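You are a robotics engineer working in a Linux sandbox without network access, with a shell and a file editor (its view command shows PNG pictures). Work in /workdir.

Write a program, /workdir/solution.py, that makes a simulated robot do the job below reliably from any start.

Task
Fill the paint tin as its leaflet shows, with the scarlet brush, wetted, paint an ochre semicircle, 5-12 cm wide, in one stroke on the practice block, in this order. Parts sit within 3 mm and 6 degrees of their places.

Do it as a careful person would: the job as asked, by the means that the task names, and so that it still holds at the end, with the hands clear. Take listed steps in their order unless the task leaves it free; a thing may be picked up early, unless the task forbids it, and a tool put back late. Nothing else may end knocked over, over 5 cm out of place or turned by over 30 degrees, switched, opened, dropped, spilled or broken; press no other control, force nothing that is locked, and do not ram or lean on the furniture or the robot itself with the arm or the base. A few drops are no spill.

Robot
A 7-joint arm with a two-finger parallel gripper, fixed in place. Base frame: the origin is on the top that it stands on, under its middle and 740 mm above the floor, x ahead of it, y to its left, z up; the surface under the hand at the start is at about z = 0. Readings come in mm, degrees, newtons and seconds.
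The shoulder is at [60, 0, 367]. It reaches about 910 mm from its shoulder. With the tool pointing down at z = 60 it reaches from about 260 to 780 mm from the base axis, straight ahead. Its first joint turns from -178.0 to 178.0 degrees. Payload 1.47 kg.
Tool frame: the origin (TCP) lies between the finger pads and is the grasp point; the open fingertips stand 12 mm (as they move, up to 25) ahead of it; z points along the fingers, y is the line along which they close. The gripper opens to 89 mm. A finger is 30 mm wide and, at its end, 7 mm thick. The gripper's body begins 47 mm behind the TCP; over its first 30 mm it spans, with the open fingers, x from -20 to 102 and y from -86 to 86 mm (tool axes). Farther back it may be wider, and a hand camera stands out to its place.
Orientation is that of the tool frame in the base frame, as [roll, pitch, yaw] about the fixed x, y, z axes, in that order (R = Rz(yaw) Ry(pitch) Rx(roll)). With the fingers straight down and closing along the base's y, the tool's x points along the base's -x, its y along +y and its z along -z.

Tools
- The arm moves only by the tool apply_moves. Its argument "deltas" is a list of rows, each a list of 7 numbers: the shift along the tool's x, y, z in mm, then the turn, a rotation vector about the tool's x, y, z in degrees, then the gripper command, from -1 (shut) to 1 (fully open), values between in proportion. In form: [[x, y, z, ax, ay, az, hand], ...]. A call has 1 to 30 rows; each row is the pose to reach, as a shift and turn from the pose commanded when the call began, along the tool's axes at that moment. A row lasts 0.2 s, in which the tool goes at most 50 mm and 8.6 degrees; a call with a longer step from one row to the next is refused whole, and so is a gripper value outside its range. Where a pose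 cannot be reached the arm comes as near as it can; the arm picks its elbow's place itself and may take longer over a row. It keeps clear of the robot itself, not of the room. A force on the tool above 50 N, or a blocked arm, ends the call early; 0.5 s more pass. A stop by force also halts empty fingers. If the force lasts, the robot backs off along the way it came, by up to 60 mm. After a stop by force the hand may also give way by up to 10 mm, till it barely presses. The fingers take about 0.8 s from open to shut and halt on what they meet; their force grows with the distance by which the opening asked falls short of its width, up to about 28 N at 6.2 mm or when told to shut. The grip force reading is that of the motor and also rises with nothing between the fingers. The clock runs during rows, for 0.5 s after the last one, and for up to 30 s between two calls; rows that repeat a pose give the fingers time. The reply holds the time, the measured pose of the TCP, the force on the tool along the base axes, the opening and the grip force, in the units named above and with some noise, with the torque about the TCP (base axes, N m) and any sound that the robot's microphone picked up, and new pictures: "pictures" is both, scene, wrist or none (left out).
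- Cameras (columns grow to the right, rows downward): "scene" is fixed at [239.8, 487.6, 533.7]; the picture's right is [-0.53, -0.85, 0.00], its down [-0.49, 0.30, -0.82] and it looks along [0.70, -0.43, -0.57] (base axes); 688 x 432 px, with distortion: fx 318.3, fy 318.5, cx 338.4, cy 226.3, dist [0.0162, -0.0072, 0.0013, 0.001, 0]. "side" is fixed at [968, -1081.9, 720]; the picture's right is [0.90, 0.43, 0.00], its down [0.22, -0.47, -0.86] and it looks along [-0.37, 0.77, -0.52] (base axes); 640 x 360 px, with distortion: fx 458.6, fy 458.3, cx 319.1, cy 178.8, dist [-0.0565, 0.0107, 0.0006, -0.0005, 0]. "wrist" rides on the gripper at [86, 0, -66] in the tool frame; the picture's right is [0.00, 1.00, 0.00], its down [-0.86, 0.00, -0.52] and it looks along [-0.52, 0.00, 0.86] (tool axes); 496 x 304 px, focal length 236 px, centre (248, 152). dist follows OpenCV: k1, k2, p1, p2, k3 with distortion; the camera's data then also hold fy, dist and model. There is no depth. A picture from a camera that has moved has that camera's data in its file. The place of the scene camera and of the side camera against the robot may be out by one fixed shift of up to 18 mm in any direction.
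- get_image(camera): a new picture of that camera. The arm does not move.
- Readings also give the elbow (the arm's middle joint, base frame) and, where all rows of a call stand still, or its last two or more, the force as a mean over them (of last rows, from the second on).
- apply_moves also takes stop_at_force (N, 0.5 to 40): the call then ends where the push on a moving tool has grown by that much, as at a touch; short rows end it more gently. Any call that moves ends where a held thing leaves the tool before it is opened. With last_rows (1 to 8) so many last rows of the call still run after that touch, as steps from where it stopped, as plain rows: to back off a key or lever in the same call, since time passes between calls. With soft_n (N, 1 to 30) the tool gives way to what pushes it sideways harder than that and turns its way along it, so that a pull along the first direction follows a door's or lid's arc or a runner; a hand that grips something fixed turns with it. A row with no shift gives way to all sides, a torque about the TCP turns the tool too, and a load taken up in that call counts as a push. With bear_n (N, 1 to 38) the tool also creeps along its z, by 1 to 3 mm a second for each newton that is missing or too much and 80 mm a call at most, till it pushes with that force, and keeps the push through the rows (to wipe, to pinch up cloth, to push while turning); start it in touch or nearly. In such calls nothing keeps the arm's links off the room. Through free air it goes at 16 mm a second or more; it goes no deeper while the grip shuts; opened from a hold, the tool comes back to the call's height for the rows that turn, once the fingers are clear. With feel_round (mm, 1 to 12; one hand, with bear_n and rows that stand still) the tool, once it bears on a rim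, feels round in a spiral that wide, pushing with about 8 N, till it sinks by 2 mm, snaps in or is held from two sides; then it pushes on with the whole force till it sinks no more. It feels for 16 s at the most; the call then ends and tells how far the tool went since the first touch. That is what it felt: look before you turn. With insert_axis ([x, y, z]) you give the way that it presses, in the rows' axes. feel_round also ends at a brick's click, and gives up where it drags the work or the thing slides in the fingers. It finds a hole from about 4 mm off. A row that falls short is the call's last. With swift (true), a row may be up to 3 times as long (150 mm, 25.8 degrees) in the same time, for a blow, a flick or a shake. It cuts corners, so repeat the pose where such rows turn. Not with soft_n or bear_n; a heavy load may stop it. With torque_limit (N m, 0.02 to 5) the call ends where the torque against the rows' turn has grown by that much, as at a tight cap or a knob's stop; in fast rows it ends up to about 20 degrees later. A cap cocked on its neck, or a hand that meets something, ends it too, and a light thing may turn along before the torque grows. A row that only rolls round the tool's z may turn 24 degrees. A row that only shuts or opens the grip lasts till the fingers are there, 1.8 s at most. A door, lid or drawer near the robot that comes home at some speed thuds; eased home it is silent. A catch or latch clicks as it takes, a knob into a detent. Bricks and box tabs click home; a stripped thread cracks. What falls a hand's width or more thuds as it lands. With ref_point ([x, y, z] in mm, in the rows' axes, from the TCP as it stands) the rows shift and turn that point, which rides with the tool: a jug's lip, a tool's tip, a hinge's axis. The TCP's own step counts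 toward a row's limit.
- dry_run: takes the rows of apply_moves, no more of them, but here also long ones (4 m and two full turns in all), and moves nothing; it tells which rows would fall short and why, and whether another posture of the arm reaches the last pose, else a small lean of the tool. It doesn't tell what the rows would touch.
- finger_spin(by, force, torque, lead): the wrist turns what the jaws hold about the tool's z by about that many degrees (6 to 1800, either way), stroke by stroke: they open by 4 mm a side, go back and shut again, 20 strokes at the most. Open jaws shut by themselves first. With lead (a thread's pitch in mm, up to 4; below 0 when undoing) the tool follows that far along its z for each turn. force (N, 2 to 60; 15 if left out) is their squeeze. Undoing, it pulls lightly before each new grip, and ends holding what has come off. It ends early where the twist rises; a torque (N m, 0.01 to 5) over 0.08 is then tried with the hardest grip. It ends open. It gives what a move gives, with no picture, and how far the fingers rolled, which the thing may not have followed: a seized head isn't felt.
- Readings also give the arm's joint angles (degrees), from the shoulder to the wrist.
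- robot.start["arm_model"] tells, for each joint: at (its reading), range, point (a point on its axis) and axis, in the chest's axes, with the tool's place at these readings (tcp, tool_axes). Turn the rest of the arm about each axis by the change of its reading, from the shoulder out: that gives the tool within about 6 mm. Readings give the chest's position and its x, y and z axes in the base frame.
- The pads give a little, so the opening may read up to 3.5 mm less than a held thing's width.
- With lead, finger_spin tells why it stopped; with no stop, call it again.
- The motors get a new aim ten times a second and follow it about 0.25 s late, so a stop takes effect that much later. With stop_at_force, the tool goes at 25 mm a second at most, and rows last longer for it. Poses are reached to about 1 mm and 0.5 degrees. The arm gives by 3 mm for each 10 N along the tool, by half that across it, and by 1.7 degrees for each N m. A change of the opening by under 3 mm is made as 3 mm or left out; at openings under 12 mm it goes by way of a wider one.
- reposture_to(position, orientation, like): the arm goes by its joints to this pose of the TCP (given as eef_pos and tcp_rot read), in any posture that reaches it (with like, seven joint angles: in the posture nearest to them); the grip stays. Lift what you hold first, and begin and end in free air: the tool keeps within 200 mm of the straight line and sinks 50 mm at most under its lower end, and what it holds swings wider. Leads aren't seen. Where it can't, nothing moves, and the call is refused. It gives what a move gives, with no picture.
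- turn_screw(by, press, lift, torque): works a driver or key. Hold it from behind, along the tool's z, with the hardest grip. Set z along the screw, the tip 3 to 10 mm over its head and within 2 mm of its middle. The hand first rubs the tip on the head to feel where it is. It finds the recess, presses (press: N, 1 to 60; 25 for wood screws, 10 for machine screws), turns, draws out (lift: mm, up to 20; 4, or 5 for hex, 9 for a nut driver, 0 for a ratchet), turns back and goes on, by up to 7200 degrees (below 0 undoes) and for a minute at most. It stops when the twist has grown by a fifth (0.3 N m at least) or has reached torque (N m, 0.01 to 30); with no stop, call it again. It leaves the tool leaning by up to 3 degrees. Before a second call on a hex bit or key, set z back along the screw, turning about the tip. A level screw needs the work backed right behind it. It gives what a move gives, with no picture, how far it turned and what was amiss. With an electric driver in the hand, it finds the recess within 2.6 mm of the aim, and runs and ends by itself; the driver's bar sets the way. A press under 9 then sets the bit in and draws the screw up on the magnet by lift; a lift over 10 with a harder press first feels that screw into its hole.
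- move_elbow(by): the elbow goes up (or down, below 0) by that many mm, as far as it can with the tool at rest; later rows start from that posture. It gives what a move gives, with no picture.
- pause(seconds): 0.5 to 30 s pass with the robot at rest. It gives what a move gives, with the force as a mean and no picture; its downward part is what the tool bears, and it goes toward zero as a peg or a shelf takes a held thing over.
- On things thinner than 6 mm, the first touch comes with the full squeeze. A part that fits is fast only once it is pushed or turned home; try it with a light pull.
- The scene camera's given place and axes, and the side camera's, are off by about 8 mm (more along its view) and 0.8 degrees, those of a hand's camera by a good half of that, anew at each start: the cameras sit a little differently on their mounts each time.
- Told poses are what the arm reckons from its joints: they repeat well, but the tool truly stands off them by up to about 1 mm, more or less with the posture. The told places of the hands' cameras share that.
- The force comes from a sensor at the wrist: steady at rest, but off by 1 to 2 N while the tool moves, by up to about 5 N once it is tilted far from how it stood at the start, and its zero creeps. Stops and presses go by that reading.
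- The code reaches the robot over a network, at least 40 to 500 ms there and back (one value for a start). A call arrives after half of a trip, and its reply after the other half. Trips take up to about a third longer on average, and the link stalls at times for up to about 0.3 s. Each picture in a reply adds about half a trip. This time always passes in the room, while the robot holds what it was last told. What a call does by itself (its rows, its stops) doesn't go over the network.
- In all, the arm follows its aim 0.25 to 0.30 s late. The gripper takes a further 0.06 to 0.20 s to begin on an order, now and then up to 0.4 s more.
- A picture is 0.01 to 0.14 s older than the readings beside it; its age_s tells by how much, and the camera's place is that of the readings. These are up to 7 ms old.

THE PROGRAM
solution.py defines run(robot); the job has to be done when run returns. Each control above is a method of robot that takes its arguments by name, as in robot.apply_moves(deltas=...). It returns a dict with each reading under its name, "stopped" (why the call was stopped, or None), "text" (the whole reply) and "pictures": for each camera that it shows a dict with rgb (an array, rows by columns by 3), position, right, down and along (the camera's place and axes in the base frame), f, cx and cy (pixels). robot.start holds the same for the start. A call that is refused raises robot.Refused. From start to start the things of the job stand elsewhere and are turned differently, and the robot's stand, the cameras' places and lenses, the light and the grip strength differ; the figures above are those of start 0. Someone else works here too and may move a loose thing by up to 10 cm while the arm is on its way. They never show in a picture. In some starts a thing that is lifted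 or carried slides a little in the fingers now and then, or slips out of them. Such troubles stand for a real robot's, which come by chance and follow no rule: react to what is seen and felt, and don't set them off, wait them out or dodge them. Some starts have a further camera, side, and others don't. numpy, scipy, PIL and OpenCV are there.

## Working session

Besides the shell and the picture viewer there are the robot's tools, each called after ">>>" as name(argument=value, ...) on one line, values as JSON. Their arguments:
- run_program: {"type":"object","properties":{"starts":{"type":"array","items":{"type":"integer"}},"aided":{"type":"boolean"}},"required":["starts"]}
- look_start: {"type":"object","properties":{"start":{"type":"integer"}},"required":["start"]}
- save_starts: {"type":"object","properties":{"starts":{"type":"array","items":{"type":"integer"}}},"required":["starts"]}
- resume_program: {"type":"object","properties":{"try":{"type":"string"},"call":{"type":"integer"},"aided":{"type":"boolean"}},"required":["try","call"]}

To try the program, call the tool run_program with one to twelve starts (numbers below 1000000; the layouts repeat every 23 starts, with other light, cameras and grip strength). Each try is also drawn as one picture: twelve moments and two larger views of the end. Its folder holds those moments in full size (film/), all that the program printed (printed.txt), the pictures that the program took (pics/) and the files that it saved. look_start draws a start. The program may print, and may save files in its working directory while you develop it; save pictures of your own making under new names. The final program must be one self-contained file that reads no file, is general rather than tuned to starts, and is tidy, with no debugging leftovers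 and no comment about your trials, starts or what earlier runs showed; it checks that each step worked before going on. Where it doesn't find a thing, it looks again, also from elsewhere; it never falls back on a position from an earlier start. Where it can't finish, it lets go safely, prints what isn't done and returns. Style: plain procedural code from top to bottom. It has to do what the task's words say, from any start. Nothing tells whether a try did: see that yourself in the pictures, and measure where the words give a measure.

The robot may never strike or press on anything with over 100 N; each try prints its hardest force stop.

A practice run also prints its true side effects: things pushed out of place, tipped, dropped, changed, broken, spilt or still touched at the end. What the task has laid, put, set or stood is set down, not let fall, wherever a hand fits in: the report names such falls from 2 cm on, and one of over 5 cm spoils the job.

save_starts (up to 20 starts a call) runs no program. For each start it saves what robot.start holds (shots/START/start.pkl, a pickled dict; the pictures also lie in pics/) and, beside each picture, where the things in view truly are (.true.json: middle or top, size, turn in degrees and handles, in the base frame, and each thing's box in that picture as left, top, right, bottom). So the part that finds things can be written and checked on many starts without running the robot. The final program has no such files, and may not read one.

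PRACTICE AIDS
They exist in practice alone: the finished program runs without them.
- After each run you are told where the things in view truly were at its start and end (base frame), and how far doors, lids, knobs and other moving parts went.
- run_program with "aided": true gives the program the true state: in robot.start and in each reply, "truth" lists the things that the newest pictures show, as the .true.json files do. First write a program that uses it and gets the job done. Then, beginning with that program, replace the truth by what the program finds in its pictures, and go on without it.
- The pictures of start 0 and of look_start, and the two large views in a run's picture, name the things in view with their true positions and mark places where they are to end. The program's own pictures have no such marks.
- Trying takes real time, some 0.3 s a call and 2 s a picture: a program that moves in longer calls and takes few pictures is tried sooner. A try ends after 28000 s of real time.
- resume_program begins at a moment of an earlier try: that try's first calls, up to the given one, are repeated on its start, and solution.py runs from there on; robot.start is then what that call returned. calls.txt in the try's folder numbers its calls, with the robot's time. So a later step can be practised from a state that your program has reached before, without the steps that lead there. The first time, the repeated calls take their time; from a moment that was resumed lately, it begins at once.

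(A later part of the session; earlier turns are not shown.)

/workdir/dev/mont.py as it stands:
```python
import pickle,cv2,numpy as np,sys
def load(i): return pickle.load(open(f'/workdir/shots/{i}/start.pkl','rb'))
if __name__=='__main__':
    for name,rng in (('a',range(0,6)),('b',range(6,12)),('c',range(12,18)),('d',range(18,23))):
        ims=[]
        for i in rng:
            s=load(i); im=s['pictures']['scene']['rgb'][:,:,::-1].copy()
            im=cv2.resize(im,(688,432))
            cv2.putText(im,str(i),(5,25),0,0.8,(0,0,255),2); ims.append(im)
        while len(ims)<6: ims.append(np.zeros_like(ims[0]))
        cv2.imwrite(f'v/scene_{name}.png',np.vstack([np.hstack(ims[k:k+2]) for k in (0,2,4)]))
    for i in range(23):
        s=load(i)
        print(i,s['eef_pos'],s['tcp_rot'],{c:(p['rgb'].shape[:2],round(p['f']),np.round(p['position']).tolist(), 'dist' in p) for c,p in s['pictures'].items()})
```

View /workdir/v/scene_a.png

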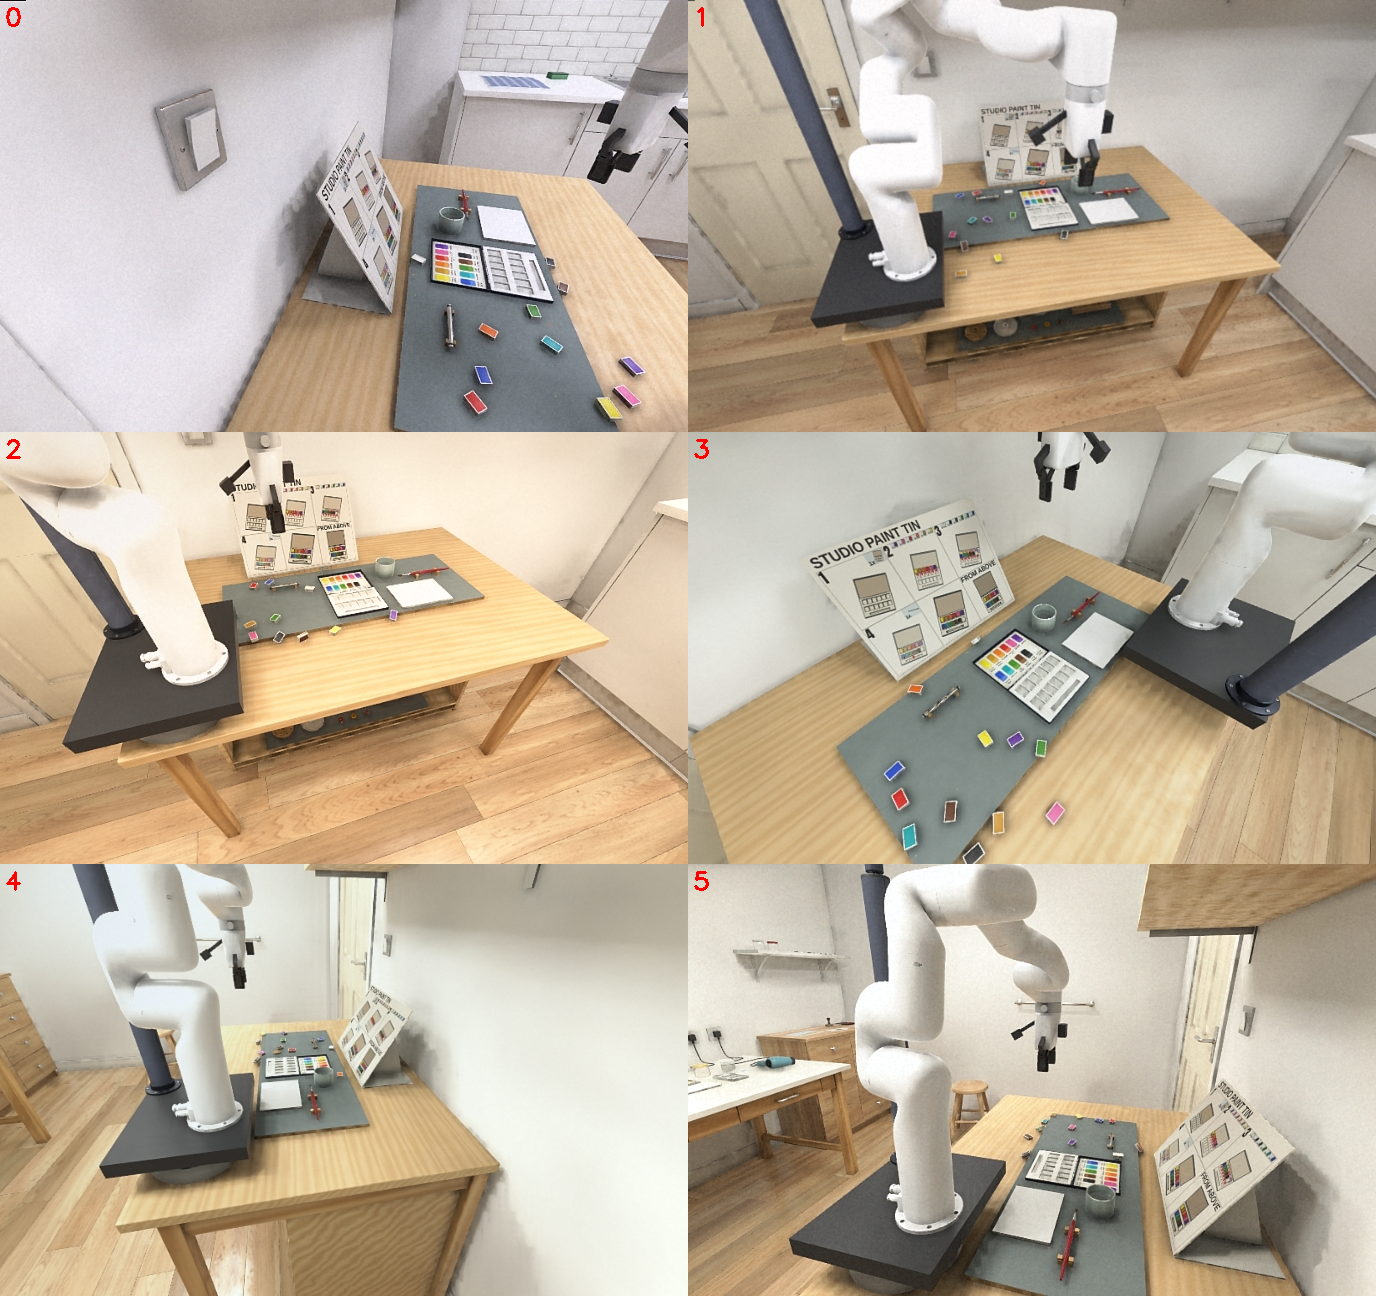

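View /workdir/v/scene_b.png

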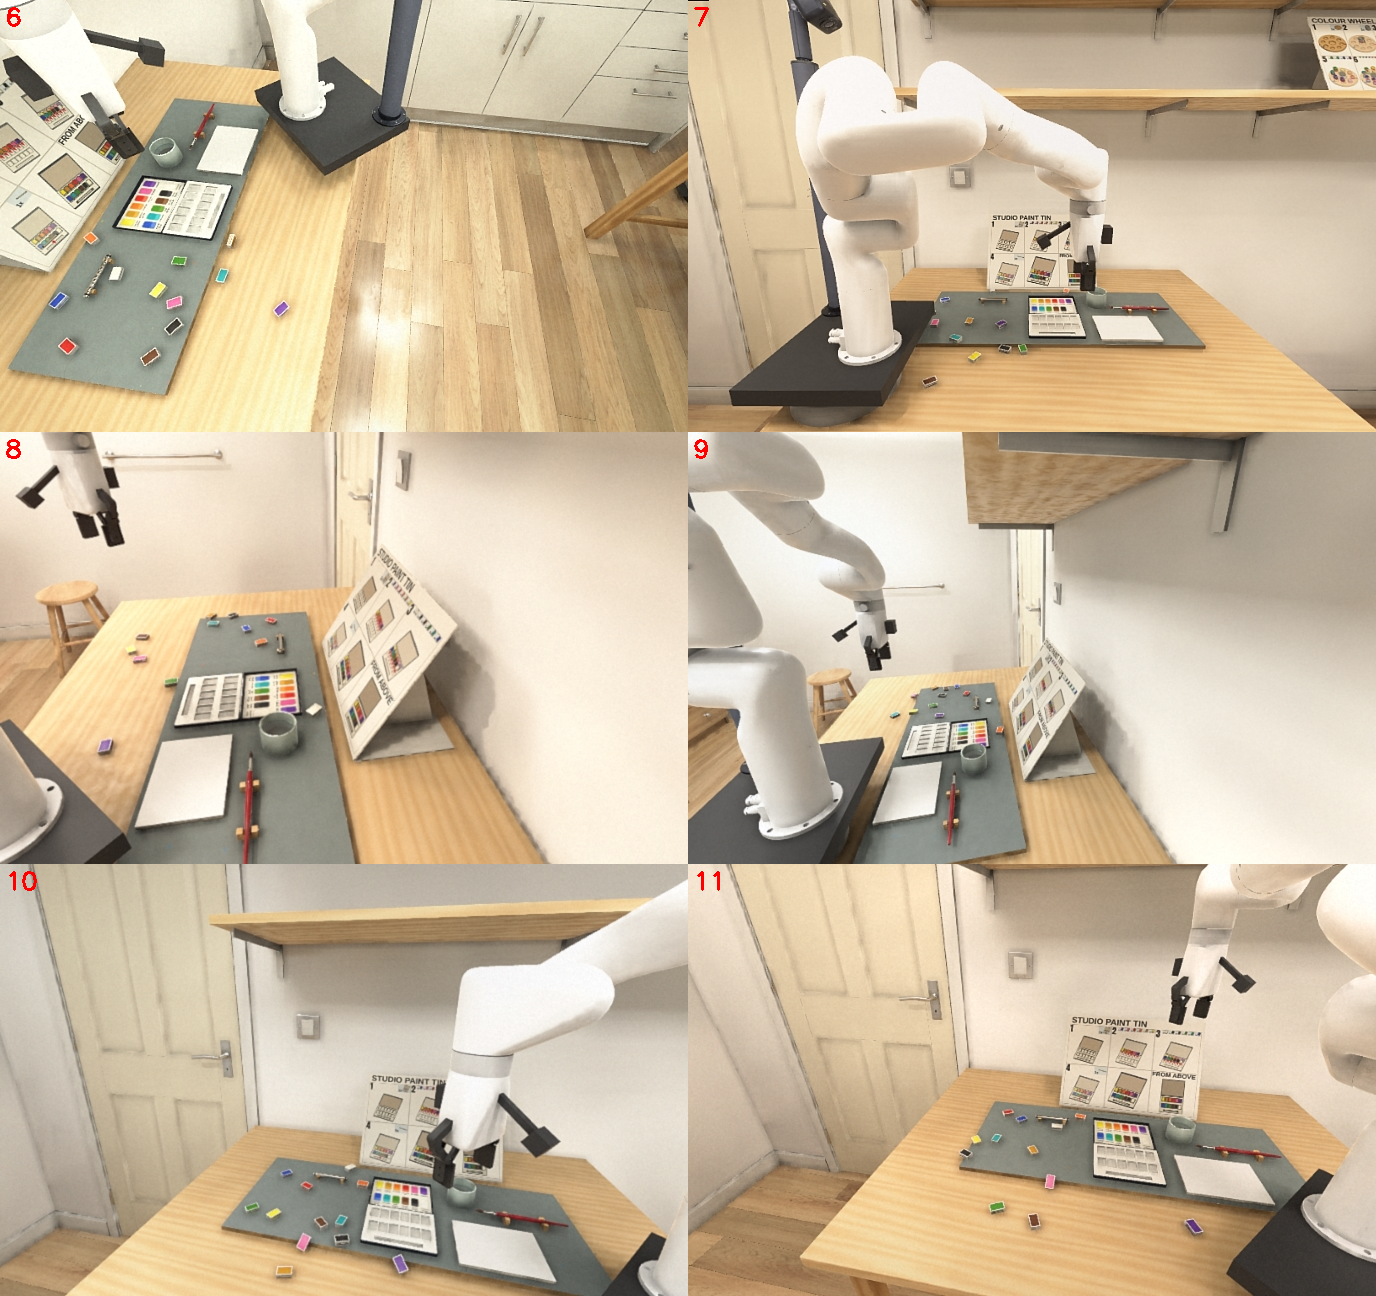

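View /workdir/v/scene_c.png

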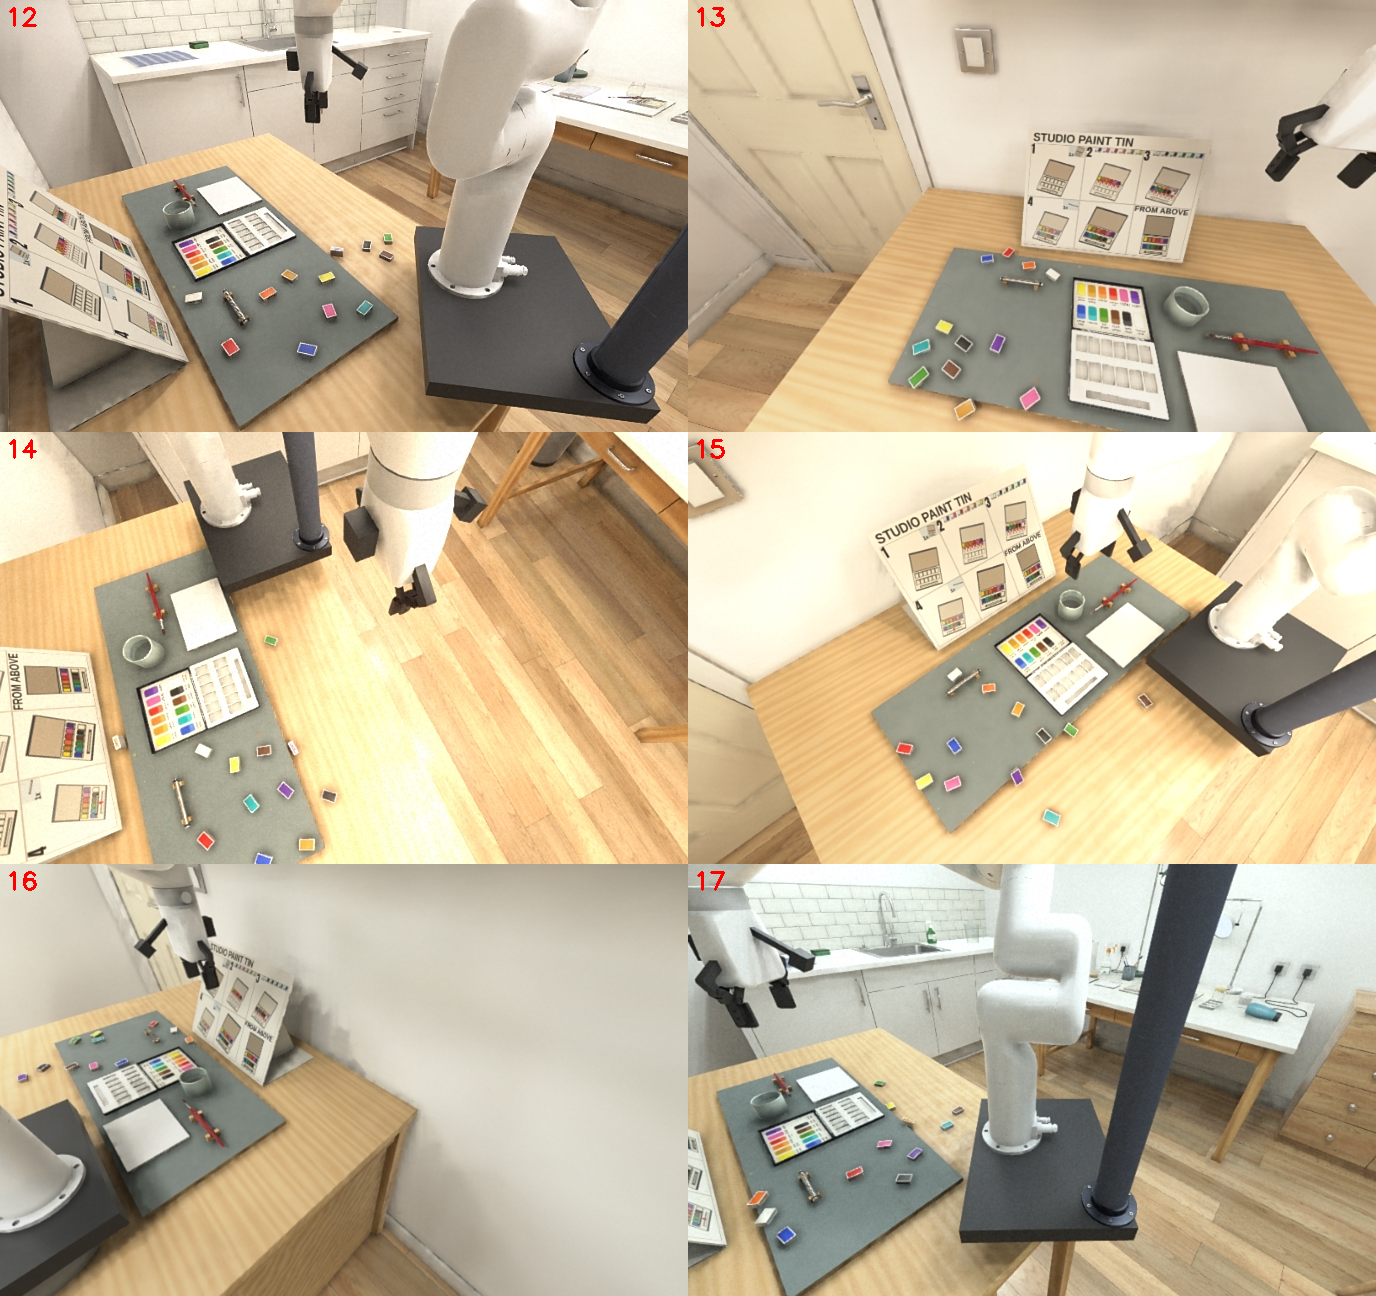

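```bash
cd /workdir; cat > dev/tr.py <<'E'
import json,glob,numpy as np
def truth(i):
    T={}
    for f in glob.glob(f'/workdir/shots/{i}/pics/*.true.json'):
        for t in json.load(open(f))['things']: T[t['name']]=t
    return T
if __name__=='__main__':
  for i in range(23):
    T=truth(i)
    t=T['studio paint tin']; a=np.radians(t['yaw']); R=np.array([[np.cos(a),np.sin(a)],[-np.sin(a),np.cos(a)]])
    c=np.array(t['centre'][:2])
    print(i,len(T),'tin',t['centre'],t['yaw'],t['size'],'robot in tin frame',np.round(R@(-c)))
    for n,o in T.items():
        if 'pan' in n or 'tin' in n: continue
        print('    ',n,o['centre'],np.round(R@(np.array(o['centre'][:2])-c)),(o['yaw']-t['yaw']+180)%360-180,o['tilt'],o['size'],o['foot_top_z'],round(np.hypot(*o['centre'][:2])))
    P=[o for n,o in T.items() if 'pan' in n]
    r=[round(np.hypot(*o['centre'][:2])) for o in P]
    print('     pans r',sorted(r), 'z',sorted(set(o['centre'][2] for o in P)), 'tilt',set(o['tilt'] for o in P))
E
python3 dev/tr.py
```

```text
0 16 tin [501.0, -149.0, 17.0] -45.0 [160.0, 122.0, 9.0] robot in tin frame [-460. -249.]
     travel brush tube [468.0, 99.0, 24.0] [-199.  152.] 0.0 9 [100.0, 9.0, 9.0] [19.0, 30.0] 478
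     scarlet brush [759.0, -281.0, 27.0] [276.  89.] -180.0 91 [10.0, 10.0, 200.0] [20.0, 34.0] 809
     practice block [638.0, -302.0, 16.0] [205. -11.] 0.0 0 [170.0, 125.0, 8.0] [12.0, 20.0] 706
     pans r [238, 239, 241, 280, 347, 389, 392, 414, 425, 466, 551, 644] z [6.0, 18.0] tilt {0}
1 16 tin [490.0, 230.0, 17.0] 0.0 [160.0, 122.0, 9.0] robot in tin frame [-490. -230.]
     travel brush tube [290.0, 380.0, 24.0] [-200.  150.] 0.0 9 [100.0, 9.0, 9.0] [19.0, 30.0] 478
     scarlet brush [765.0, 320.0, 27.0] [275.  90.] -180.0 91 [10.0, 10.0, 200.0] [20.0, 34.0] 829
     practice block [695.0, 220.0, 16.0] [205. -10.] 0.0 0 [170.0, 125.0, 8.0] [12.0, 20.0] 729
     pans r [177, 236, 249, 293, 340, 372, 445, 461, 496, 525, 553, 683] z [6.0, 12.0, 14.0, 18.0] tilt {0, 27, 45}
2 16 tin [490.0, 230.0, 17.0] 0.0 [160.0, 122.0, 9.0] robot in tin frame [-490. -230.]
     travel brush tube [290.0, 380.0, 24.0] [-200.  150.] 0.0 9 [100.0, 9.0, 9.0] [19.0, 30.0] 478
     scarlet brush [765.0, 320.0, 27.0] [275.  90.] -180.0 91 [10.0, 10.0, 200.0] [20.0, 34.0] 829
     practice block [695.0, 220.0, 16.0] [205. -10.] 0.0 0 [170.0, 125.0, 8.0] [12.0, 20.0] 729
     pans r [228, 264, 271, 283, 321, 321, 409, 459, 490, 504, 584, 654] z [6.0, 10.0, 13.0, 18.0] tilt {0, 90, 28, 29}
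3 16 tin [230.0, 360.0, 17.0] -90.0 [160.0, 122.0, 9.0] robot in tin frame [ 360. -230.]
     travel brush tube [380.0, 560.0, 24.0] [-200.  150.] 0.0 9 [100.0, 9.0, 9.0] [19.0, 30.0] 677
     scarlet brush [320.0, 85.0, 27.0] [275.  90.] -180.0 91 [10.0, 10.0, 200.0] [20.0, 34.0] 331
     practice block [220.0, 155.0, 16.0] [205. -10.] 0.0 0 [170.0, 125.0, 8.0] [12.0, 20.0] 269
     pans r [515, 552, 564, 605, 606, 649, 704, 707, 736, 775, 777, 780] z [6.0, 11.0, 16.0, 18.0] tilt {0, 46, 23}
4 16 tin [227.0, 415.0, 17.0] -91.0 [160.0, 122.0, 9.0] robot in tin frame [ 419. -220.]
     travel brush tube [380.0, 613.0, 24.0] [-201.  150.] 0.0 9 [100.0, 9.0, 9.0] [19.0, 30.0] 721
     scarlet brush [313.0, 139.0, 27.0] [274.  91.] -180.0 91 [10.0, 10.0, 200.0] [20.0, 34.0] 342
     practice block [214.0, 210.0, 16.0] [205.  -9.] 0.0 0 [170.0, 125.0, 8.0] [12.0, 20.0] 300
     pans r [519, 526, 577, 590, 626, 640, 716, 719, 729, 784, 799, 824] z [10.0, 12.0, 18.0] tilt {0, 90, 27}
5 16 tin [230.0, 360.0, 17.0] -90.0 [160.0, 122.0, 9.0] robot in tin frame [ 360. -230.]
     travel brush tube [380.0, 560.0, 24.0] [-200.  150.] 0.0 9 [100.0, 9.0, 9.0] [19.0, 30.0] 677
     scarlet brush [320.0, 85.0, 27.0] [275.  90.] -180.0 91 [10.0, 10.0, 200.0] [20.0, 34.0] 331
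     practice block [220.0, 155.0, 16.0] [205. -10.] 0.0 0 [170.0, 125.0, 8.0] [12.0, 20.0] 269
     pans r [436, 552, 577, 624, 624, 677, 696, 725, 747, 780, 796, 822] z [6.0, 12.0, 13.0, 16.0, 18.0] tilt {0, 32, 27, 46}
6 16 tin [429.0, 81.0, 17.0] -134.0 [160.0, 122.0, 9.0] robot in tin frame [ 356. -252.]
     travel brush tube [677.0, 120.0, 24.0] [-200.  151.] 0.0 8 [100.0, 9.0, 9.0] [19.0, 30.0] 688
     scarlet brush [303.0, -179.0, 27.0] [275.  90.] -180.0 91 [10.0, 10.0, 200.0] [20.0, 34.0] 352
     practice block [280.0, -59.0, 16.0] [204. -10.] 0.0 0 [170.0, 125.0, 8.0] [12.0, 20.0] 286
     pans r [454, 535, 556, 571, 627, 629, 660, 667, 668, 732, 773, 802] z [6.0, 10.0, 18.0] tilt {0, 90}
7 16 tin [490.0, 230.0, 17.0] 0.0 [160.0, 122.0, 9.0] robot in tin frame [-490. -230.]
     travel brush tube [290.0, 381.0, 24.0] [-200.  151.] 0.0 9 [100.0, 9.0, 9.0] [19.0, 30.0] 479
     scarlet brush [765.0, 320.0, 27.0] [275.  90.] -180.0 91 [10.0, 10.0, 200.0] [20.0, 34.0] 829
     practice block [695.0, 220.0, 16.0] [205. -10.] 0.0 0 [170.0, 125.0, 8.0] [12.0, 20.0] 729
     pans r [181, 262, 269, 286, 318, 337, 369, 402, 403, 414, 550, 714] z [6.0, 13.0, 18.0] tilt {0, 34}
8 16 tin [423.0, 85.0, 17.0] -136.0 [160.0, 122.0, 9.0] robot in tin frame [ 363. -233.]
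     travel brush tube [671.0, 116.0, 24.0] [-200.  150.] 0.0 9 [100.0, 9.0, 9.0] [19.0, 30.0] 681
     scarlet brush [288.0, -171.0, 27.0] [275.  90.] -180.0 91 [10.0, 10.0, 200.0] [20.0, 34.0] 335
     practice block [269.0, -51.0, 16.0] [205.  -9.] 0.0 0 [170.0, 125.0, 8.0] [12.0, 20.0] 274
     pans r [266, 468, 529, 564, 611, 668, 680, 721, 732, 783, 787, 792] z [6.0, 18.0] tilt {0}
9 16 tin [230.0, 310.0, 17.0] -90.0 [160.0, 122.0, 9.0] robot in tin frame [ 310. -230.]
     travel brush tube [381.0, 510.0, 24.0] [-200.  151.] 0.0 9 [100.0, 9.0, 9.0] [19.0, 30.0] 637
     scarlet brush [320.0, 35.0, 27.0] [275.  90.] -180.0 91 [10.0, 10.0, 200.0] [20.0, 34.0] 322
     practice block [220.0, 105.0, 16.0] [205. -10.] 0.0 0 [170.0, 125.0, 8.0] [12.0, 20.0] 244
     pans r [508, 511, 516, 546, 568, 654, 656, 673, 692, 719, 719, 744] z [6.0, 12.0, 18.0] tilt {0, 24}
10 16 tin [469.0, 195.0, 17.0] -136.0 [160.0, 122.0, 9.0] robot in tin frame [ 473. -186.]
     travel brush tube [718.0, 225.0, 24.0] [-200.  151.] 0.0 9 [100.0, 9.0, 9.0] [19.0, 30.0] 752
     scarlet brush [332.0, -60.0, 27.0] [276.  88.] -180.0 91 [10.0, 10.0, 200.0] [20.0, 34.0] 337
     practice block [314.0, 61.0, 16.0] [205. -11.] 0.0 0 [170.0, 125.0, 8.0] [12.0, 20.0] 320
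     pans r [476, 605, 629, 665, 667, 678, 688, 745, 778, 783, 846, 867] z [6.0, 12.0, 15.0, 18.0] tilt {0, 41, 26}
11 16 tin [417.0, 92.0, 17.0] -135.0 [160.0, 122.0, 9.0] robot in tin frame [ 360. -230.]
     travel brush tube [665.0, 127.0, 24.0] [-200.  151.] 0.0 9 [100.0, 9.0, 9.0] [19.0, 30.0] 677
     scarlet brush [286.0, -166.0, 27.0] [275.  90.] -180.0 91 [10.0, 10.0, 200.0] [20.0, 34.0] 331
     practice block [265.0, -46.0, 16.0] [205. -10.] 0.0 0 [170.0, 125.0, 8.0] [12.0, 20.0] 269
     pans r [259, 553, 556, 631, 635, 639, 644, 744, 744, 778, 786, 800] z [6.0, 12.0, 18.0] tilt {0, 33}
12 16 tin [509.0, -184.0, 17.0] -45.0 [160.0, 122.0, 9.0] robot in tin frame [-490. -230.]
     travel brush tube [474.0, 64.0, 24.0] [-200.  151.] 0.0 8 [100.0, 9.0, 9.0] [19.0, 30.0] 478
     scarlet brush [767.0, -315.0, 27.0] [275.  90.] -180.0 91 [10.0, 10.0, 200.0] [20.0, 34.0] 829
     practice block [647.0, -336.0, 16.0] [205. -10.] 0.0 0 [170.0, 125.0, 8.0] [12.0, 20.0] 729
     pans r [234, 235, 277, 292, 300, 317, 334, 348, 393, 424, 474, 565] z [6.0, 10.0, 18.0] tilt {0, 90}
13 16 tin [230.0, 360.0, 17.0] -90.0 [160.0, 122.0, 9.0] robot in tin frame [ 360. -230.]
     travel brush tube [380.0, 560.0, 24.0] [-200.  150.] 0.0 9 [100.0, 9.0, 9.0] [19.0, 30.0] 677
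     scarlet brush [320.0, 85.0, 27.0] [275.  90.] -180.0 91 [10.0, 10.0, 200.0] [20.0, 34.0] 331
     practice block [220.0, 155.0, 16.0] [205. -10.] 0.0 0 [170.0, 125.0, 8.0] [12.0, 20.0] 269
     pans r [530, 624, 627, 641, 677, 684, 698, 722, 739, 752, 764, 788] z [12.0, 18.0] tilt {0, 27}
14 16 tin [230.0, 410.0, 17.0] -90.0 [160.0, 122.0, 9.0] robot in tin frame [ 410. -230.]
     travel brush tube [381.0, 610.0, 24.0] [-200.  151.] 0.0 9 [100.0, 9.0, 9.0] [19.0, 30.0] 719
     scarlet brush [320.0, 135.0, 27.0] [275.  90.] -180.0 91 [10.0, 10.0, 200.0] [20.0, 34.0] 347
     practice block [220.0, 205.0, 16.0] [205. -10.] 0.0 0 [170.0, 125.0, 8.0] [12.0, 20.0] 301
     pans r [355, 615, 616, 620, 641, 648, 701, 717, 734, 782, 806, 820] z [6.0, 10.0, 18.0] tilt {0, 90}
15 16 tin [242.0, 354.0, 17.0] -89.0 [160.0, 122.0, 9.0] robot in tin frame [ 350. -248.]
     travel brush tube [389.0, 556.0, 24.0] [-199.  151.] 0.0 9 [100.0, 9.0, 9.0] [19.0, 30.0] 679
     scarlet brush [335.0, 80.0, 27.0] [276.  88.] -180.0 91 [10.0, 10.0, 200.0] [20.0, 34.0] 344
     practice block [234.0, 149.0, 16.0] [205. -12.] 0.0 0 [170.0, 125.0, 8.0] [12.0, 20.0] 277
     pans r [268, 464, 524, 560, 589, 610, 619, 700, 711, 732, 783, 813] z [6.0, 13.0, 14.0, 18.0] tilt {0, 42, 29}
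16 16 tin [230.0, 310.0, 17.0] -90.0 [160.0, 122.0, 9.0] robot in tin frame [ 310. -230.]
     travel brush tube [380.0, 510.0, 24.0] [-200.  150.] 0.0 8 [100.0, 9.0, 9.0] [19.0, 30.0] 636
     scarlet brush [320.0, 35.0, 27.0] [275.  90.] -180.0 91 [10.0, 10.0, 200.0] [20.0, 34.0] 322
     practice block [220.0, 105.0, 16.0] [205. -10.] 0.0 0 [170.0, 125.0, 8.0] [12.0, 20.0] 244
     pans r [298, 497, 503, 528, 569, 593, 605, 660, 669, 688, 702, 719] z [6.0, 18.0] tilt {0, 180}
17 16 tin [509.0, -184.0, 17.0] -45.0 [160.0, 122.0, 9.0] robot in tin frame [-490. -230.]
     travel brush tube [474.0, 64.0, 24.0] [-200.  151.] 0.0 8 [100.0, 9.0, 9.0] [19.0, 30.0] 478
     scarlet brush [767.0, -315.0, 27.0] [275.  90.] -180.0 91 [10.0, 10.0, 200.0] [20.0, 34.0] 829
     practice block [647.0, -336.0, 16.0] [205. -10.] 0.0 0 [170.0, 125.0, 8.0] [12.0, 20.0] 729
     pans r [274, 287, 292, 300, 370, 371, 398, 473, 483, 529, 562, 606] z [6.0, 14.0, 18.0] tilt {0, 33}
18 16 tin [505.0, 238.0, 17.0] 0.0 [160.0, 122.0, 9.0] robot in tin frame [-505. -238.]
     travel brush tube [305.0, 388.0, 24.0] [-200.  150.] 0.0 8 [100.0, 9.0, 9.0] [19.0, 30.0] 494
     scarlet brush [780.0, 327.0, 27.0] [275.  89.] -180.0 91 [10.0, 10.0, 200.0] [20.0, 34.0] 846
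     practice block [710.0, 227.0, 16.0] [205. -11.] 0.0 0 [170.0, 125.0, 8.0] [12.0, 20.0] 745
     pans r [259, 262, 307, 334, 355, 358, 398, 424, 478, 481, 535, 678] z [6.0, 10.0, 18.0] tilt {0, 90}
19 16 tin [237.0, 349.0, 17.0] -92.0 [160.0, 122.0, 9.0] robot in tin frame [ 357. -225.]
     travel brush tube [395.0, 543.0, 24.0] [-199.  151.] 0.0 8 [100.0, 9.0, 9.0] [19.0, 30.0] 671
     scarlet brush [316.0, 71.0, 27.0] [275.  89.] -180.0 91 [10.0, 10.0, 200.0] [20.0, 34.0] 324
     practice block [219.0, 145.0, 16.0] [205. -11.] 0.0 0 [170.0, 125.0, 8.0] [12.0, 20.0] 263
     pans r [512, 521, 549, 584, 585, 596, 632, 645, 692, 738, 771, 774] z [6.0, 15.0, 18.0] tilt {0, 41}
20 16 tin [453.0, 127.0, 17.0] -135.0 [160.0, 122.0, 9.0] robot in tin frame [ 410. -231.]
     travel brush tube [700.0, 162.0, 24.0] [-199.  150.] 0.0 9 [100.0, 9.0, 9.0] [19.0, 30.0] 719
     scarlet brush [322.0, -131.0, 27.0] [275.  90.] -180.0 91 [10.0, 10.0, 200.0] [20.0, 34.0] 348
     practice block [301.0, -11.0, 16.0] [205. -10.] 0.0 0 [170.0, 125.0, 8.0] [12.0, 20.0] 301
     pans r [303, 352, 444, 638, 653, 661, 716, 725, 766, 796, 800, 839] z [6.0, 10.0, 12.0, 13.0, 14.0, 18.0] tilt {0, 34, 44, 90, 30}
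21 16 tin [230.0, 310.0, 17.0] -90.0 [160.0, 122.0, 9.0] robot in tin frame [ 310. -230.]
     travel brush tube [380.0, 510.0, 24.0] [-200.  150.] 0.0 9 [100.0, 9.0, 9.0] [19.0, 30.0] 636
     scarlet brush [320.0, 35.0, 27.0] [275.  90.] -180.0 91 [10.0, 10.0, 200.0] [20.0, 34.0] 322
     practice block [220.0, 105.0, 16.0] [205. -10.] 0.0 0 [170.0, 125.0, 8.0] [12.0, 20.0] 244
     pans r [267, 372, 509, 519, 550, 567, 575, 598, 642, 652, 696, 703] z [6.0, 12.0, 18.0] tilt {0, 26}
22 16 tin [490.0, 230.0, 17.0] 0.0 [160.0, 122.0, 9.0] robot in tin frame [-490. -230.]
     travel brush tube [290.0, 380.0, 24.0] [-200.  150.] 0.0 9 [100.0, 9.0, 9.0] [19.0, 30.0] 478
     scarlet brush [765.0, 320.0, 27.0] [275.  90.] -180.0 91 [10.0, 10.0, 200.0] [20.0, 34.0] 829
     practice block [695.0, 220.0, 16.0] [205. -10.] 0.0 0 [170.0, 125.0, 8.0] [12.0, 20.0] 729
     pans r [212, 270, 274, 294, 298, 305, 356, 406, 408, 430, 441, 667] z [6.0, 10.0, 18.0] tilt {0, 90}
```

```bash
cd /workdir; cat > dev/tr2.py <<'E'
from tr import *
import cv2
img=np.full((900,1400,3),255,np.uint8)
def px(p): return (int(700+p[0]*1.2),int(450-p[1]*1.2))
for i in range(23):
    T=truth(i)
    t=T['studio paint tin']; a=np.radians(t['yaw']); R=np.array([[np.cos(a),np.sin(a)],[-np.sin(a),np.cos(a)]])
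    c=np.array(t['centre'][:2])
    cv2.circle(img,px(R@(-c)),8,(0,0,0),-1)
    P=[o for n,o in T.items() if 'pan' in n]
    md=min(np.hypot(*(np.array(p['centre'][:2])-q['centre'][:2])) for p in P for q in P if p is not q)
    s=f'{i} mind {md:.0f}'
    for o in P:
        q=R@(np.array(o['centre'][:2])-c)
        col=(0,160,0) if o['tilt']==0 else (0,0,255) if o['tilt']>=90 else (255,0,0)
        cv2.circle(img,px(q),4,col,-1 if o['centre'][2]>8 else 1)
        if o['tilt']: s+=f" | {o['name'][:-10]} {np.round(q).astype(int)} z{o['centre'][2]:.0f} yaw{(o['yaw']-t['yaw']+180)%360-180:.0f} t{o['tilt']} r{np.hypot(*o['centre'][:2]):.0f}"
    print(s)
for c,s in (((0,0),(160,122)),((0,122),(160,122)),((-200,150),(100,9)),((275,90),(200,10)),((205,-10),(170,125))):
    cv2.rectangle(img,px((c[0]-s[0]/2,c[1]-s[1]/2)),px((c[0]+s[0]/2,c[1]+s[1]/2)),(0,0,0),1)
cv2.imwrite('/workdir/v/layout.png',img)
E
cd dev; python3 tr2.py
```

```text
0 mind 52
1 mind 52 | burnt umber [-299  -92] z14 yaw6 t45 r236 | lamp black [  19 -101] z12 yaw-28 t27 r525
2 mind 52 | orange [-40 245] z13 yaw-22 t28 r654 | violet [ 78 -95] z13 yaw155 t29 r584 | burnt umber [-193 -108] z10 yaw122 t90 r321 | lamp black [-255  -96] z13 yaw141 t28 r271
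3 mind 53 | yellow ochre [-276 -101] z11 yaw140 t23 r649 | chinese white [-22 239] z16 yaw-29 t46 r605
4 mind 50 | turquoise [-290 -102] z10 yaw-103 t90 r719 | lamp black [-85 -98] z12 yaw40 t27 r519
5 mind 47 | orange [-193  239] z16 yaw-20 t46 r725 | sap green [-251 -101] z12 yaw156 t27 r624 | lamp black [-55 -95] z13 yaw7 t32 r436
6 mind 51 | yellow ochre [ -74 -106] z10 yaw80 t90 r454
7 mind 48 | chinese white [-212  244] z13 yaw1 t34 r550
8 mind 57
9 mind 46 | rose [-331  -99] z12 yaw-36 t24 r654
10 mind 47 | rose [-199  -89] z15 yaw168 t41 r678 | violet [  5 -97] z12 yaw-152 t26 r476
11 mind 54 | rose [-176  -94] z12 yaw178 t33 r553
12 mind 57 | violet [-180 -107] z10 yaw-50 t90 r334
13 mind 47 | yellow ochre [-250  -98] z12 yaw-49 t27 r624
14 mind 64 | orange [-23 252] z10 yaw96 t90 r648 | rose [-196  -98] z10 yaw83 t90 r620
15 mind 58 | violet [-240  -90] z14 yaw-8 t42 r610 | sap green [-88 -94] z13 yaw14 t29 r464
16 mind 44 | yellow ochre [  36 -113] z6 yaw-95 t180 r298
17 mind 57 | yellow ochre [-145  -93] z14 yaw-38 t33 r371
18 mind 55 | rose [-103 -104] z10 yaw65 t90 r424
19 mind 53 | turquoise [-260  -89] z15 yaw160 t41 r632
20 mind 54 | yellow ochre [-293  -97] z12 yaw3 t30 r716 | sap green [-374  -91] z14 yaw2 t44 r796 | burnt umber [  83 -100] z10 yaw-90 t90 r352 | lamp black [ -16 -107] z10 yaw60 t90 r444 | chinese white [-16 244] z13 yaw-124 t34 r638
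21 mind 52 | yellow ochre [ 77 -99] z12 yaw11 t26 r267
22 mind 60 | rose [ -67 -107] z10 yaw-51 t90 r441 | lamp black [-316 -109] z10 yaw-91 t90 r212
```

View /workdir/v/layout.png

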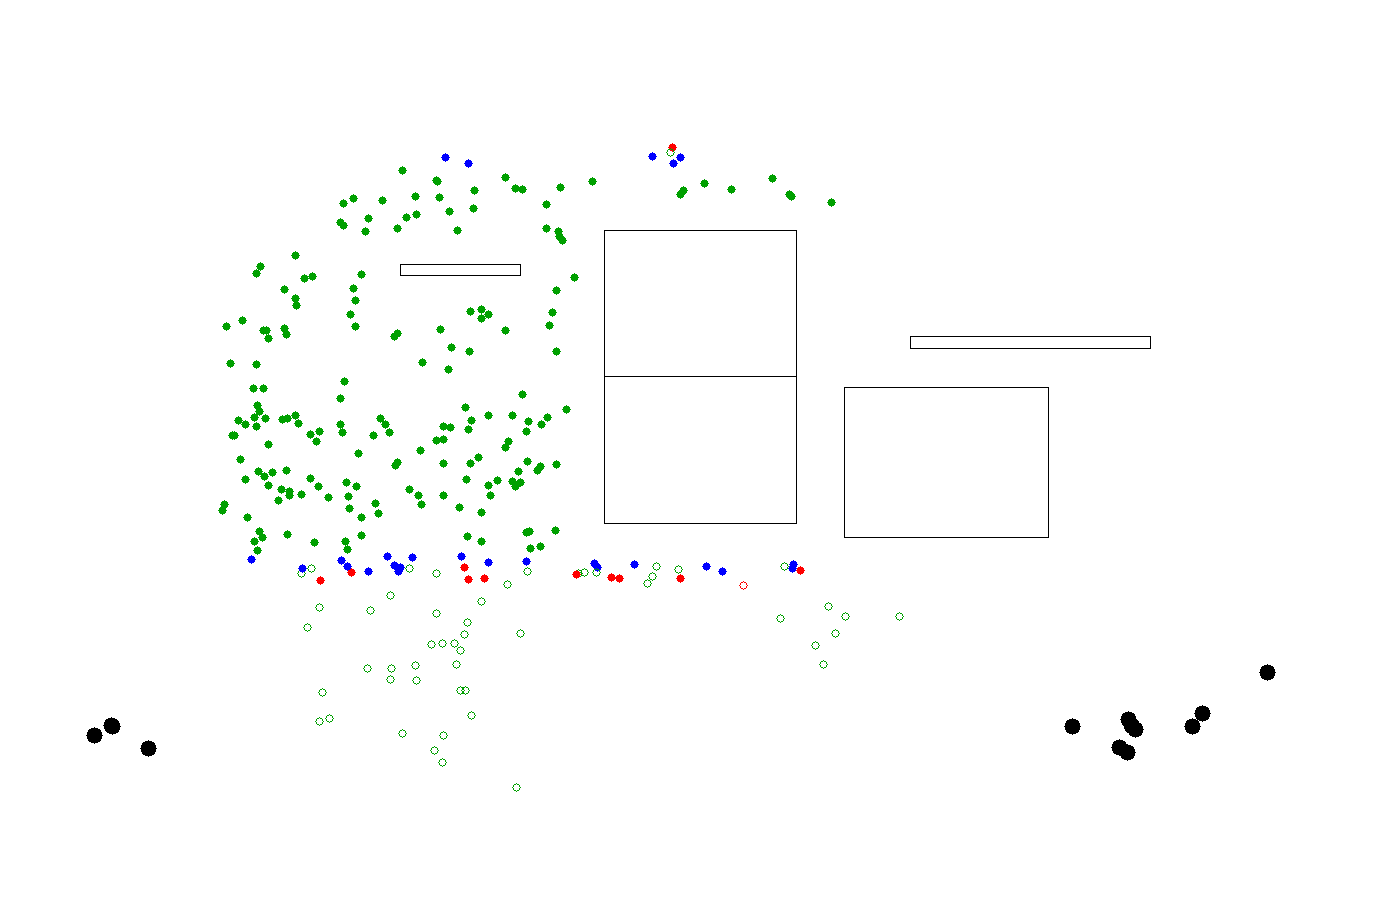

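```bash
cd /workdir; cat > dev/lib0.py <<'E'
import numpy as np, cv2, pickle, json
from scipy.spatial.transform import Rotation as Rot
S={}
def pose():
    r=S['last']; return np.array(r['eef_pos'],float), Rot.from_euler('xyz',r['tcp_rot'],degrees=True).as_matrix()
def Rz(d): return Rot.from_euler('z',d,degrees=True).as_matrix()
def Rx(d): return Rot.from_euler('x',d,degrees=True).as_matrix()
def Ry(d): return Rot.from_euler('y',d,degrees=True).as_matrix()
def down(yaw): return Rz(yaw)@np.diag([-1.,1,-1])
def call(name,**k):
    r=getattr(S['robot'],name)(**k); S['last']=r
    if r.get('stopped'): print('STOP',r['stopped'])
    return r
def go(p,R,g=None,step=40,turn=8,hold=1,**k):
    if g is not None: S['g']=g
    p=np.array(p,float)
    while True:
        p0,R0=pose(); d=R0.T@(p-p0); w=Rot.from_matrix(R0.T@R).as_rotvec(degrees=True)
        n=int(max(1,np.ceil(np.linalg.norm(d)/step),np.ceil(np.linalg.norm(w)/turn)))
        m=min(n,30-hold)
        rows=[[*(d*i/n),*(w*i/n),S['g']] for i in range(1,m+1)]
        rows+=[rows[-1]]*hold
        r=call('apply_moves',deltas=[[float(x) for x in q] for q in rows],**k)
        if m==n or r.get('stopped'): break
    p1,R1=pose(); e=np.linalg.norm(p1-p)
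    if e>3: print('short',np.round(p1-p,1),r['text'][:300])
    return r
CAMP=np.array([86,0,-66.]); CAMR=np.array([[0,-0.8557,-0.5175],[1,0,0],[0,-0.5175,0.8557]])
def campose(c,at,up):
    z=np.array(at,float)-c; z/=np.linalg.norm(z)
    x=np.cross(-np.array(up,float),z); x/=np.linalg.norm(x); y=np.cross(z,x)
    R=np.c_[x,y,z]@CAMR.T
    R=Rot.from_matrix(R).as_matrix()
    return np.array(c,float)-R@CAMP,R
def snap(name,cam='wrist'):
    r=S['robot'].get_image(camera=cam)
    d=dict(r['pictures'][cam]); d['eef']=S['last']['eef_pos']; d['rot']=S['last']['tcp_rot']; d['gap']=S['last']['finger_gap'];d['truth']=r.get('truth')
    pickle.dump(d,open(name+'.pkl','wb'))
    return r
def init(robot):
    S['robot']=robot; S['last']=robot.start; S['g']=1.0
E
cat > dev/e1.py <<'E'
def run(robot):
    init(robot)
    print(robot.start.keys()); print(robot.start.get('truth'))
    T=np.array([490,230,0.])
    import os; print(os.getcwd())
    # camera over the tin, looking straight down
    go(T+[0,0,250],down(90)); r=snap('a0'); print(r.keys(), r['text'])
    go(T+[0,0,120],down(90)); snap('a1')
    go(T+[0,-60,90],down(90)); snap('a2')
    go(T+[0,60,90],down(90)); snap('a3')
    go(T+[-200,90,80],down(90)); snap('a4')
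    go(T+[-200,90,250],down(90))
    n=np.array([0,-0.87,0.5])
    L=T+[-20,340,130]
    p,R=campose(L+n*330,L,[0,0,1]); print(p,R)
    print(robot.dry_run(deltas=[[0,0,0,0,0,0,1]]))
    go(p,R,g=1); snap('l0'); snap('l0s','scene')
    print(S['last']['text'])
E
cat dev/lib0.py dev/e1.py > solution.py
python3 - <<'E'
import sys; sys.path.insert(0,'dev')
from mont import load
import cv2
s=load(13); im=s['pictures']['scene']['rgb'][110:290,310:540,::-1]
cv2.imwrite('v/a.png',cv2.resize(im,None,fx=5,fy=5,interpolation=cv2.INTER_CUBIC))
E
```

```text
(no output)
```

>>> run_program(starts=[1], aided=true)

```text
start 1: the program ran to its end; ended at 21 s after 15 calls; force stops 0; side effects: none; picture: runs/003_start1/film.png
truly, at the start (base frame, mm): studio paint tin middle [490.0, 230.0, 17.0], turned 0.0 degrees; lemon yellow whole pan middle [285.0, 69.0, 6.0], turned 3.0 degrees; yellow ochre whole pan middle [175.0, 28.0, 6.0], turned -94.0 degrees; orange whole pan middle [516.0, 447.0, 18.0], turned -37.0 degrees; cadmium red whole pan middle [254.0, 426.0, 18.0], turned -70.0 degrees; rose whole pan middle [158.0, 193.0, 18.0], turned 166.0 degrees; violet whole pan middle [276.0, 250.0, 18.0], turned -150.0 degrees; cobalt blue whole pan middle [190.0, 420.0, 18.0], turned -53.0 degrees; turquoise whole pan middle [224.0, 256.0, 18.0], turned 140.0 degrees; sap green whole pan middle [363.0, 257.0, 18.0], turned 170.0 degrees; burnt umber whole pan middle [191.0, 138.0, 14.0], turned 6.0 degrees; lamp black whole pan middle [509.0, 129.0, 12.0], turned -28.0 degrees; chinese white whole pan middle [373.0, 408.0, 18.0], turned 90.0 degrees; travel brush tube middle [290.0, 380.0, 24.0], turned 0.0 degrees; scarlet brush middle [765.0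, 320.0, 27.0], turned 180.0 degrees; practice block middle [695.0, 220.0, 16.0], turned 0.0 degrees
truly, at the end (base frame, mm): studio paint tin middle [490.0, 230.0, 17.0], turned 0.0 degrees; lemon yellow whole pan middle [285.0, 69.0, 6.0], turned 3.0 degrees; yellow ochre whole pan middle [175.0, 28.0, 6.0], turned -94.0 degrees; orange whole pan middle [516.0, 447.0, 18.0], turned -37.0 degrees; cadmium red whole pan middle [254.0, 426.0, 18.0], turned -70.0 degrees; rose whole pan middle [158.0, 193.0, 18.0], turned 166.0 degrees; violet whole pan middle [276.0, 250.0, 18.0], turned -150.0 degrees; cobalt blue whole pan middle [190.0, 420.0, 18.0], turned -53.0 degrees; turquoise whole pan middle [224.0, 256.0, 18.0], turned 140.0 degrees; sap green whole pan middle [363.0, 257.0, 18.0], turned 170.0 degrees; burnt umber whole pan middle [191.0, 138.0, 14.0], turned 6.0 degrees; lamp black whole pan middle [509.0, 129.0, 12.0], turned -28.0 degrees; chinese white whole pan middle [373.0, 408.0, 18.0], turned 90.0 degrees; travel brush tube middle [290.0, 380.0, 24.0], turned 0.0 degrees; scarlet brush middle [765.0, 320.0, 27.0], turned 180.0 degrees; practice block middle [695.0, 220.0, 16.0], turned 0.0 degrees
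'tilt': 0, 'foot_top_z': [0.0, 11.0]}, {'name': 'yellow ochre whole pan', 'centre': [175.0, 28.0, 6.0], 'size': [19.0, 30.0, 11.0], 'yaw': -94.0, 'tilt': 0, 'foot_top_z': [0.0, 11.0]}, {'name': 'orange whole pan', 'centre': [516.0, 447.0, 18.0], 'size': [19.0, 30.0, 11.0], 'yaw': -37.0, 'tilt': 0, 'foot_top_z': [12.0, 23.0]}, {'name': 'cadmium red whole pan', 'centre': [254.0, 426.0, 18.0], 'size': [19.0, 30.0, 11.0], 'yaw': -70.0, 'tilt': 0, 'foot_top_z': [12.0, 23.0]}, {'name': 'rose whole pan', 'centre': [158.0, 193.0, 18.0], 'size': [19.0, 30.0, 11.0], 'yaw': 166.0, 'tilt': 0, 'foot_top_z': [12.0, 23.0]}, {'name': 'violet whole pan', 'centre': [276.0, 250.0, 18.0], 'size': [19.0, 30.0, 11.0], 'yaw': -150.0, 'tilt': 0, 'foot_top_z': [12.0, 23.0]}, {'name': 'cobalt blue whole pan', 'centre': [190.0, 420.0, 18.0], 'size': [19.0, 30.0, 11.0], 'yaw': -53.0, 'tilt': 0, 'foot_top_z': [12.0, 23.0]}, {'name': 'turquoise whole pan', 'centre': [224.0, 256.0, 18.0], 'size': [19.0, 30.0, 11.0], 'yaw': 140.0, 'tilt': 0, 'foot_top_z': [12.0, 23.0]}, {'name': 'sap green whole pan', 'centre': [363.0, 257.0, 18.0], 'size': [19.0, 30.0, 11.0], 'yaw': 170.0, 'tilt': 0, 'foot_top_z': [12.0, 23.0]}, {'name': 'burnt umber whole pan', 'centre': [191.0, 138.0, 14.0], 'size': [19.0, 30.0, 11.0], 'yaw': 6.0, 'tilt': 45, 'foot_top_z': [0.0, 29.0]}, {'name': 'lamp black whole pan', 'centre': [509.0, 129.0, 12.0], 'size': [19.0, 30.0, 11.0], 'yaw': -28.0, 'tilt': 27, 'foot_top_z': [0.0, 23.0]}, {'name': 'chinese white whole pan', 'centre': [373.0, 408.0, 18.0], 'size': [19.0, 30.0, 11.0], 'yaw': 90.0, 'tilt': 0, 'foot_top_z': [12.0, 23.0]}, {'name': 'travel brush tube', 'centre': [290.0, 380.0, 24.0], 'size': [100.0, 9.0, 9.0], 'yaw': 0.0, 'tilt': 9, 'foot_top_z': [19.0, 30.0]}, {'name': 'scarlet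 brush', 'centre': [765.0, 320.0, 27.0], 'size': [10.0, 10.0, 200.0], 'yaw': 180.0, 'tilt': 91, 'foot_top_z': [20.0, 34.0]}, {'name': 'practice block', 'centre': [695.0, 220.0, 16.0], 'size': [170.0, 125.0, 8.0], 'yaw': 0.0, 'tilt': 0, 'foot_top_z': [12.0, 20.0]}], 'pictures': {}}
time: 20.2
eef_pos: [470.8, 349.9, 209.6]
tcp_rot: [-3.2, -88.4, -87.1]
wrist_force: [2.6, -2.2, -4.0]
ft_torque: [0.6, -0.03, 0.38]
finger_gap: 88.8
grasp_force: 0.1
joint angles: [-158.2, -65.2, 171.3, 102.0, -69.9, -94.8, 15.0]
elbow: [329.9, 99.1, 443.0]
joints allow a turn about the tool's z of: [160.0, -190.0]
chest position: [0.1, -0.0, 367.1]
chest axes: [[1.0, 0.0, 0.0], [0.0, 1.0, 0.0], [0.0, 0.0, 1.0]]
```

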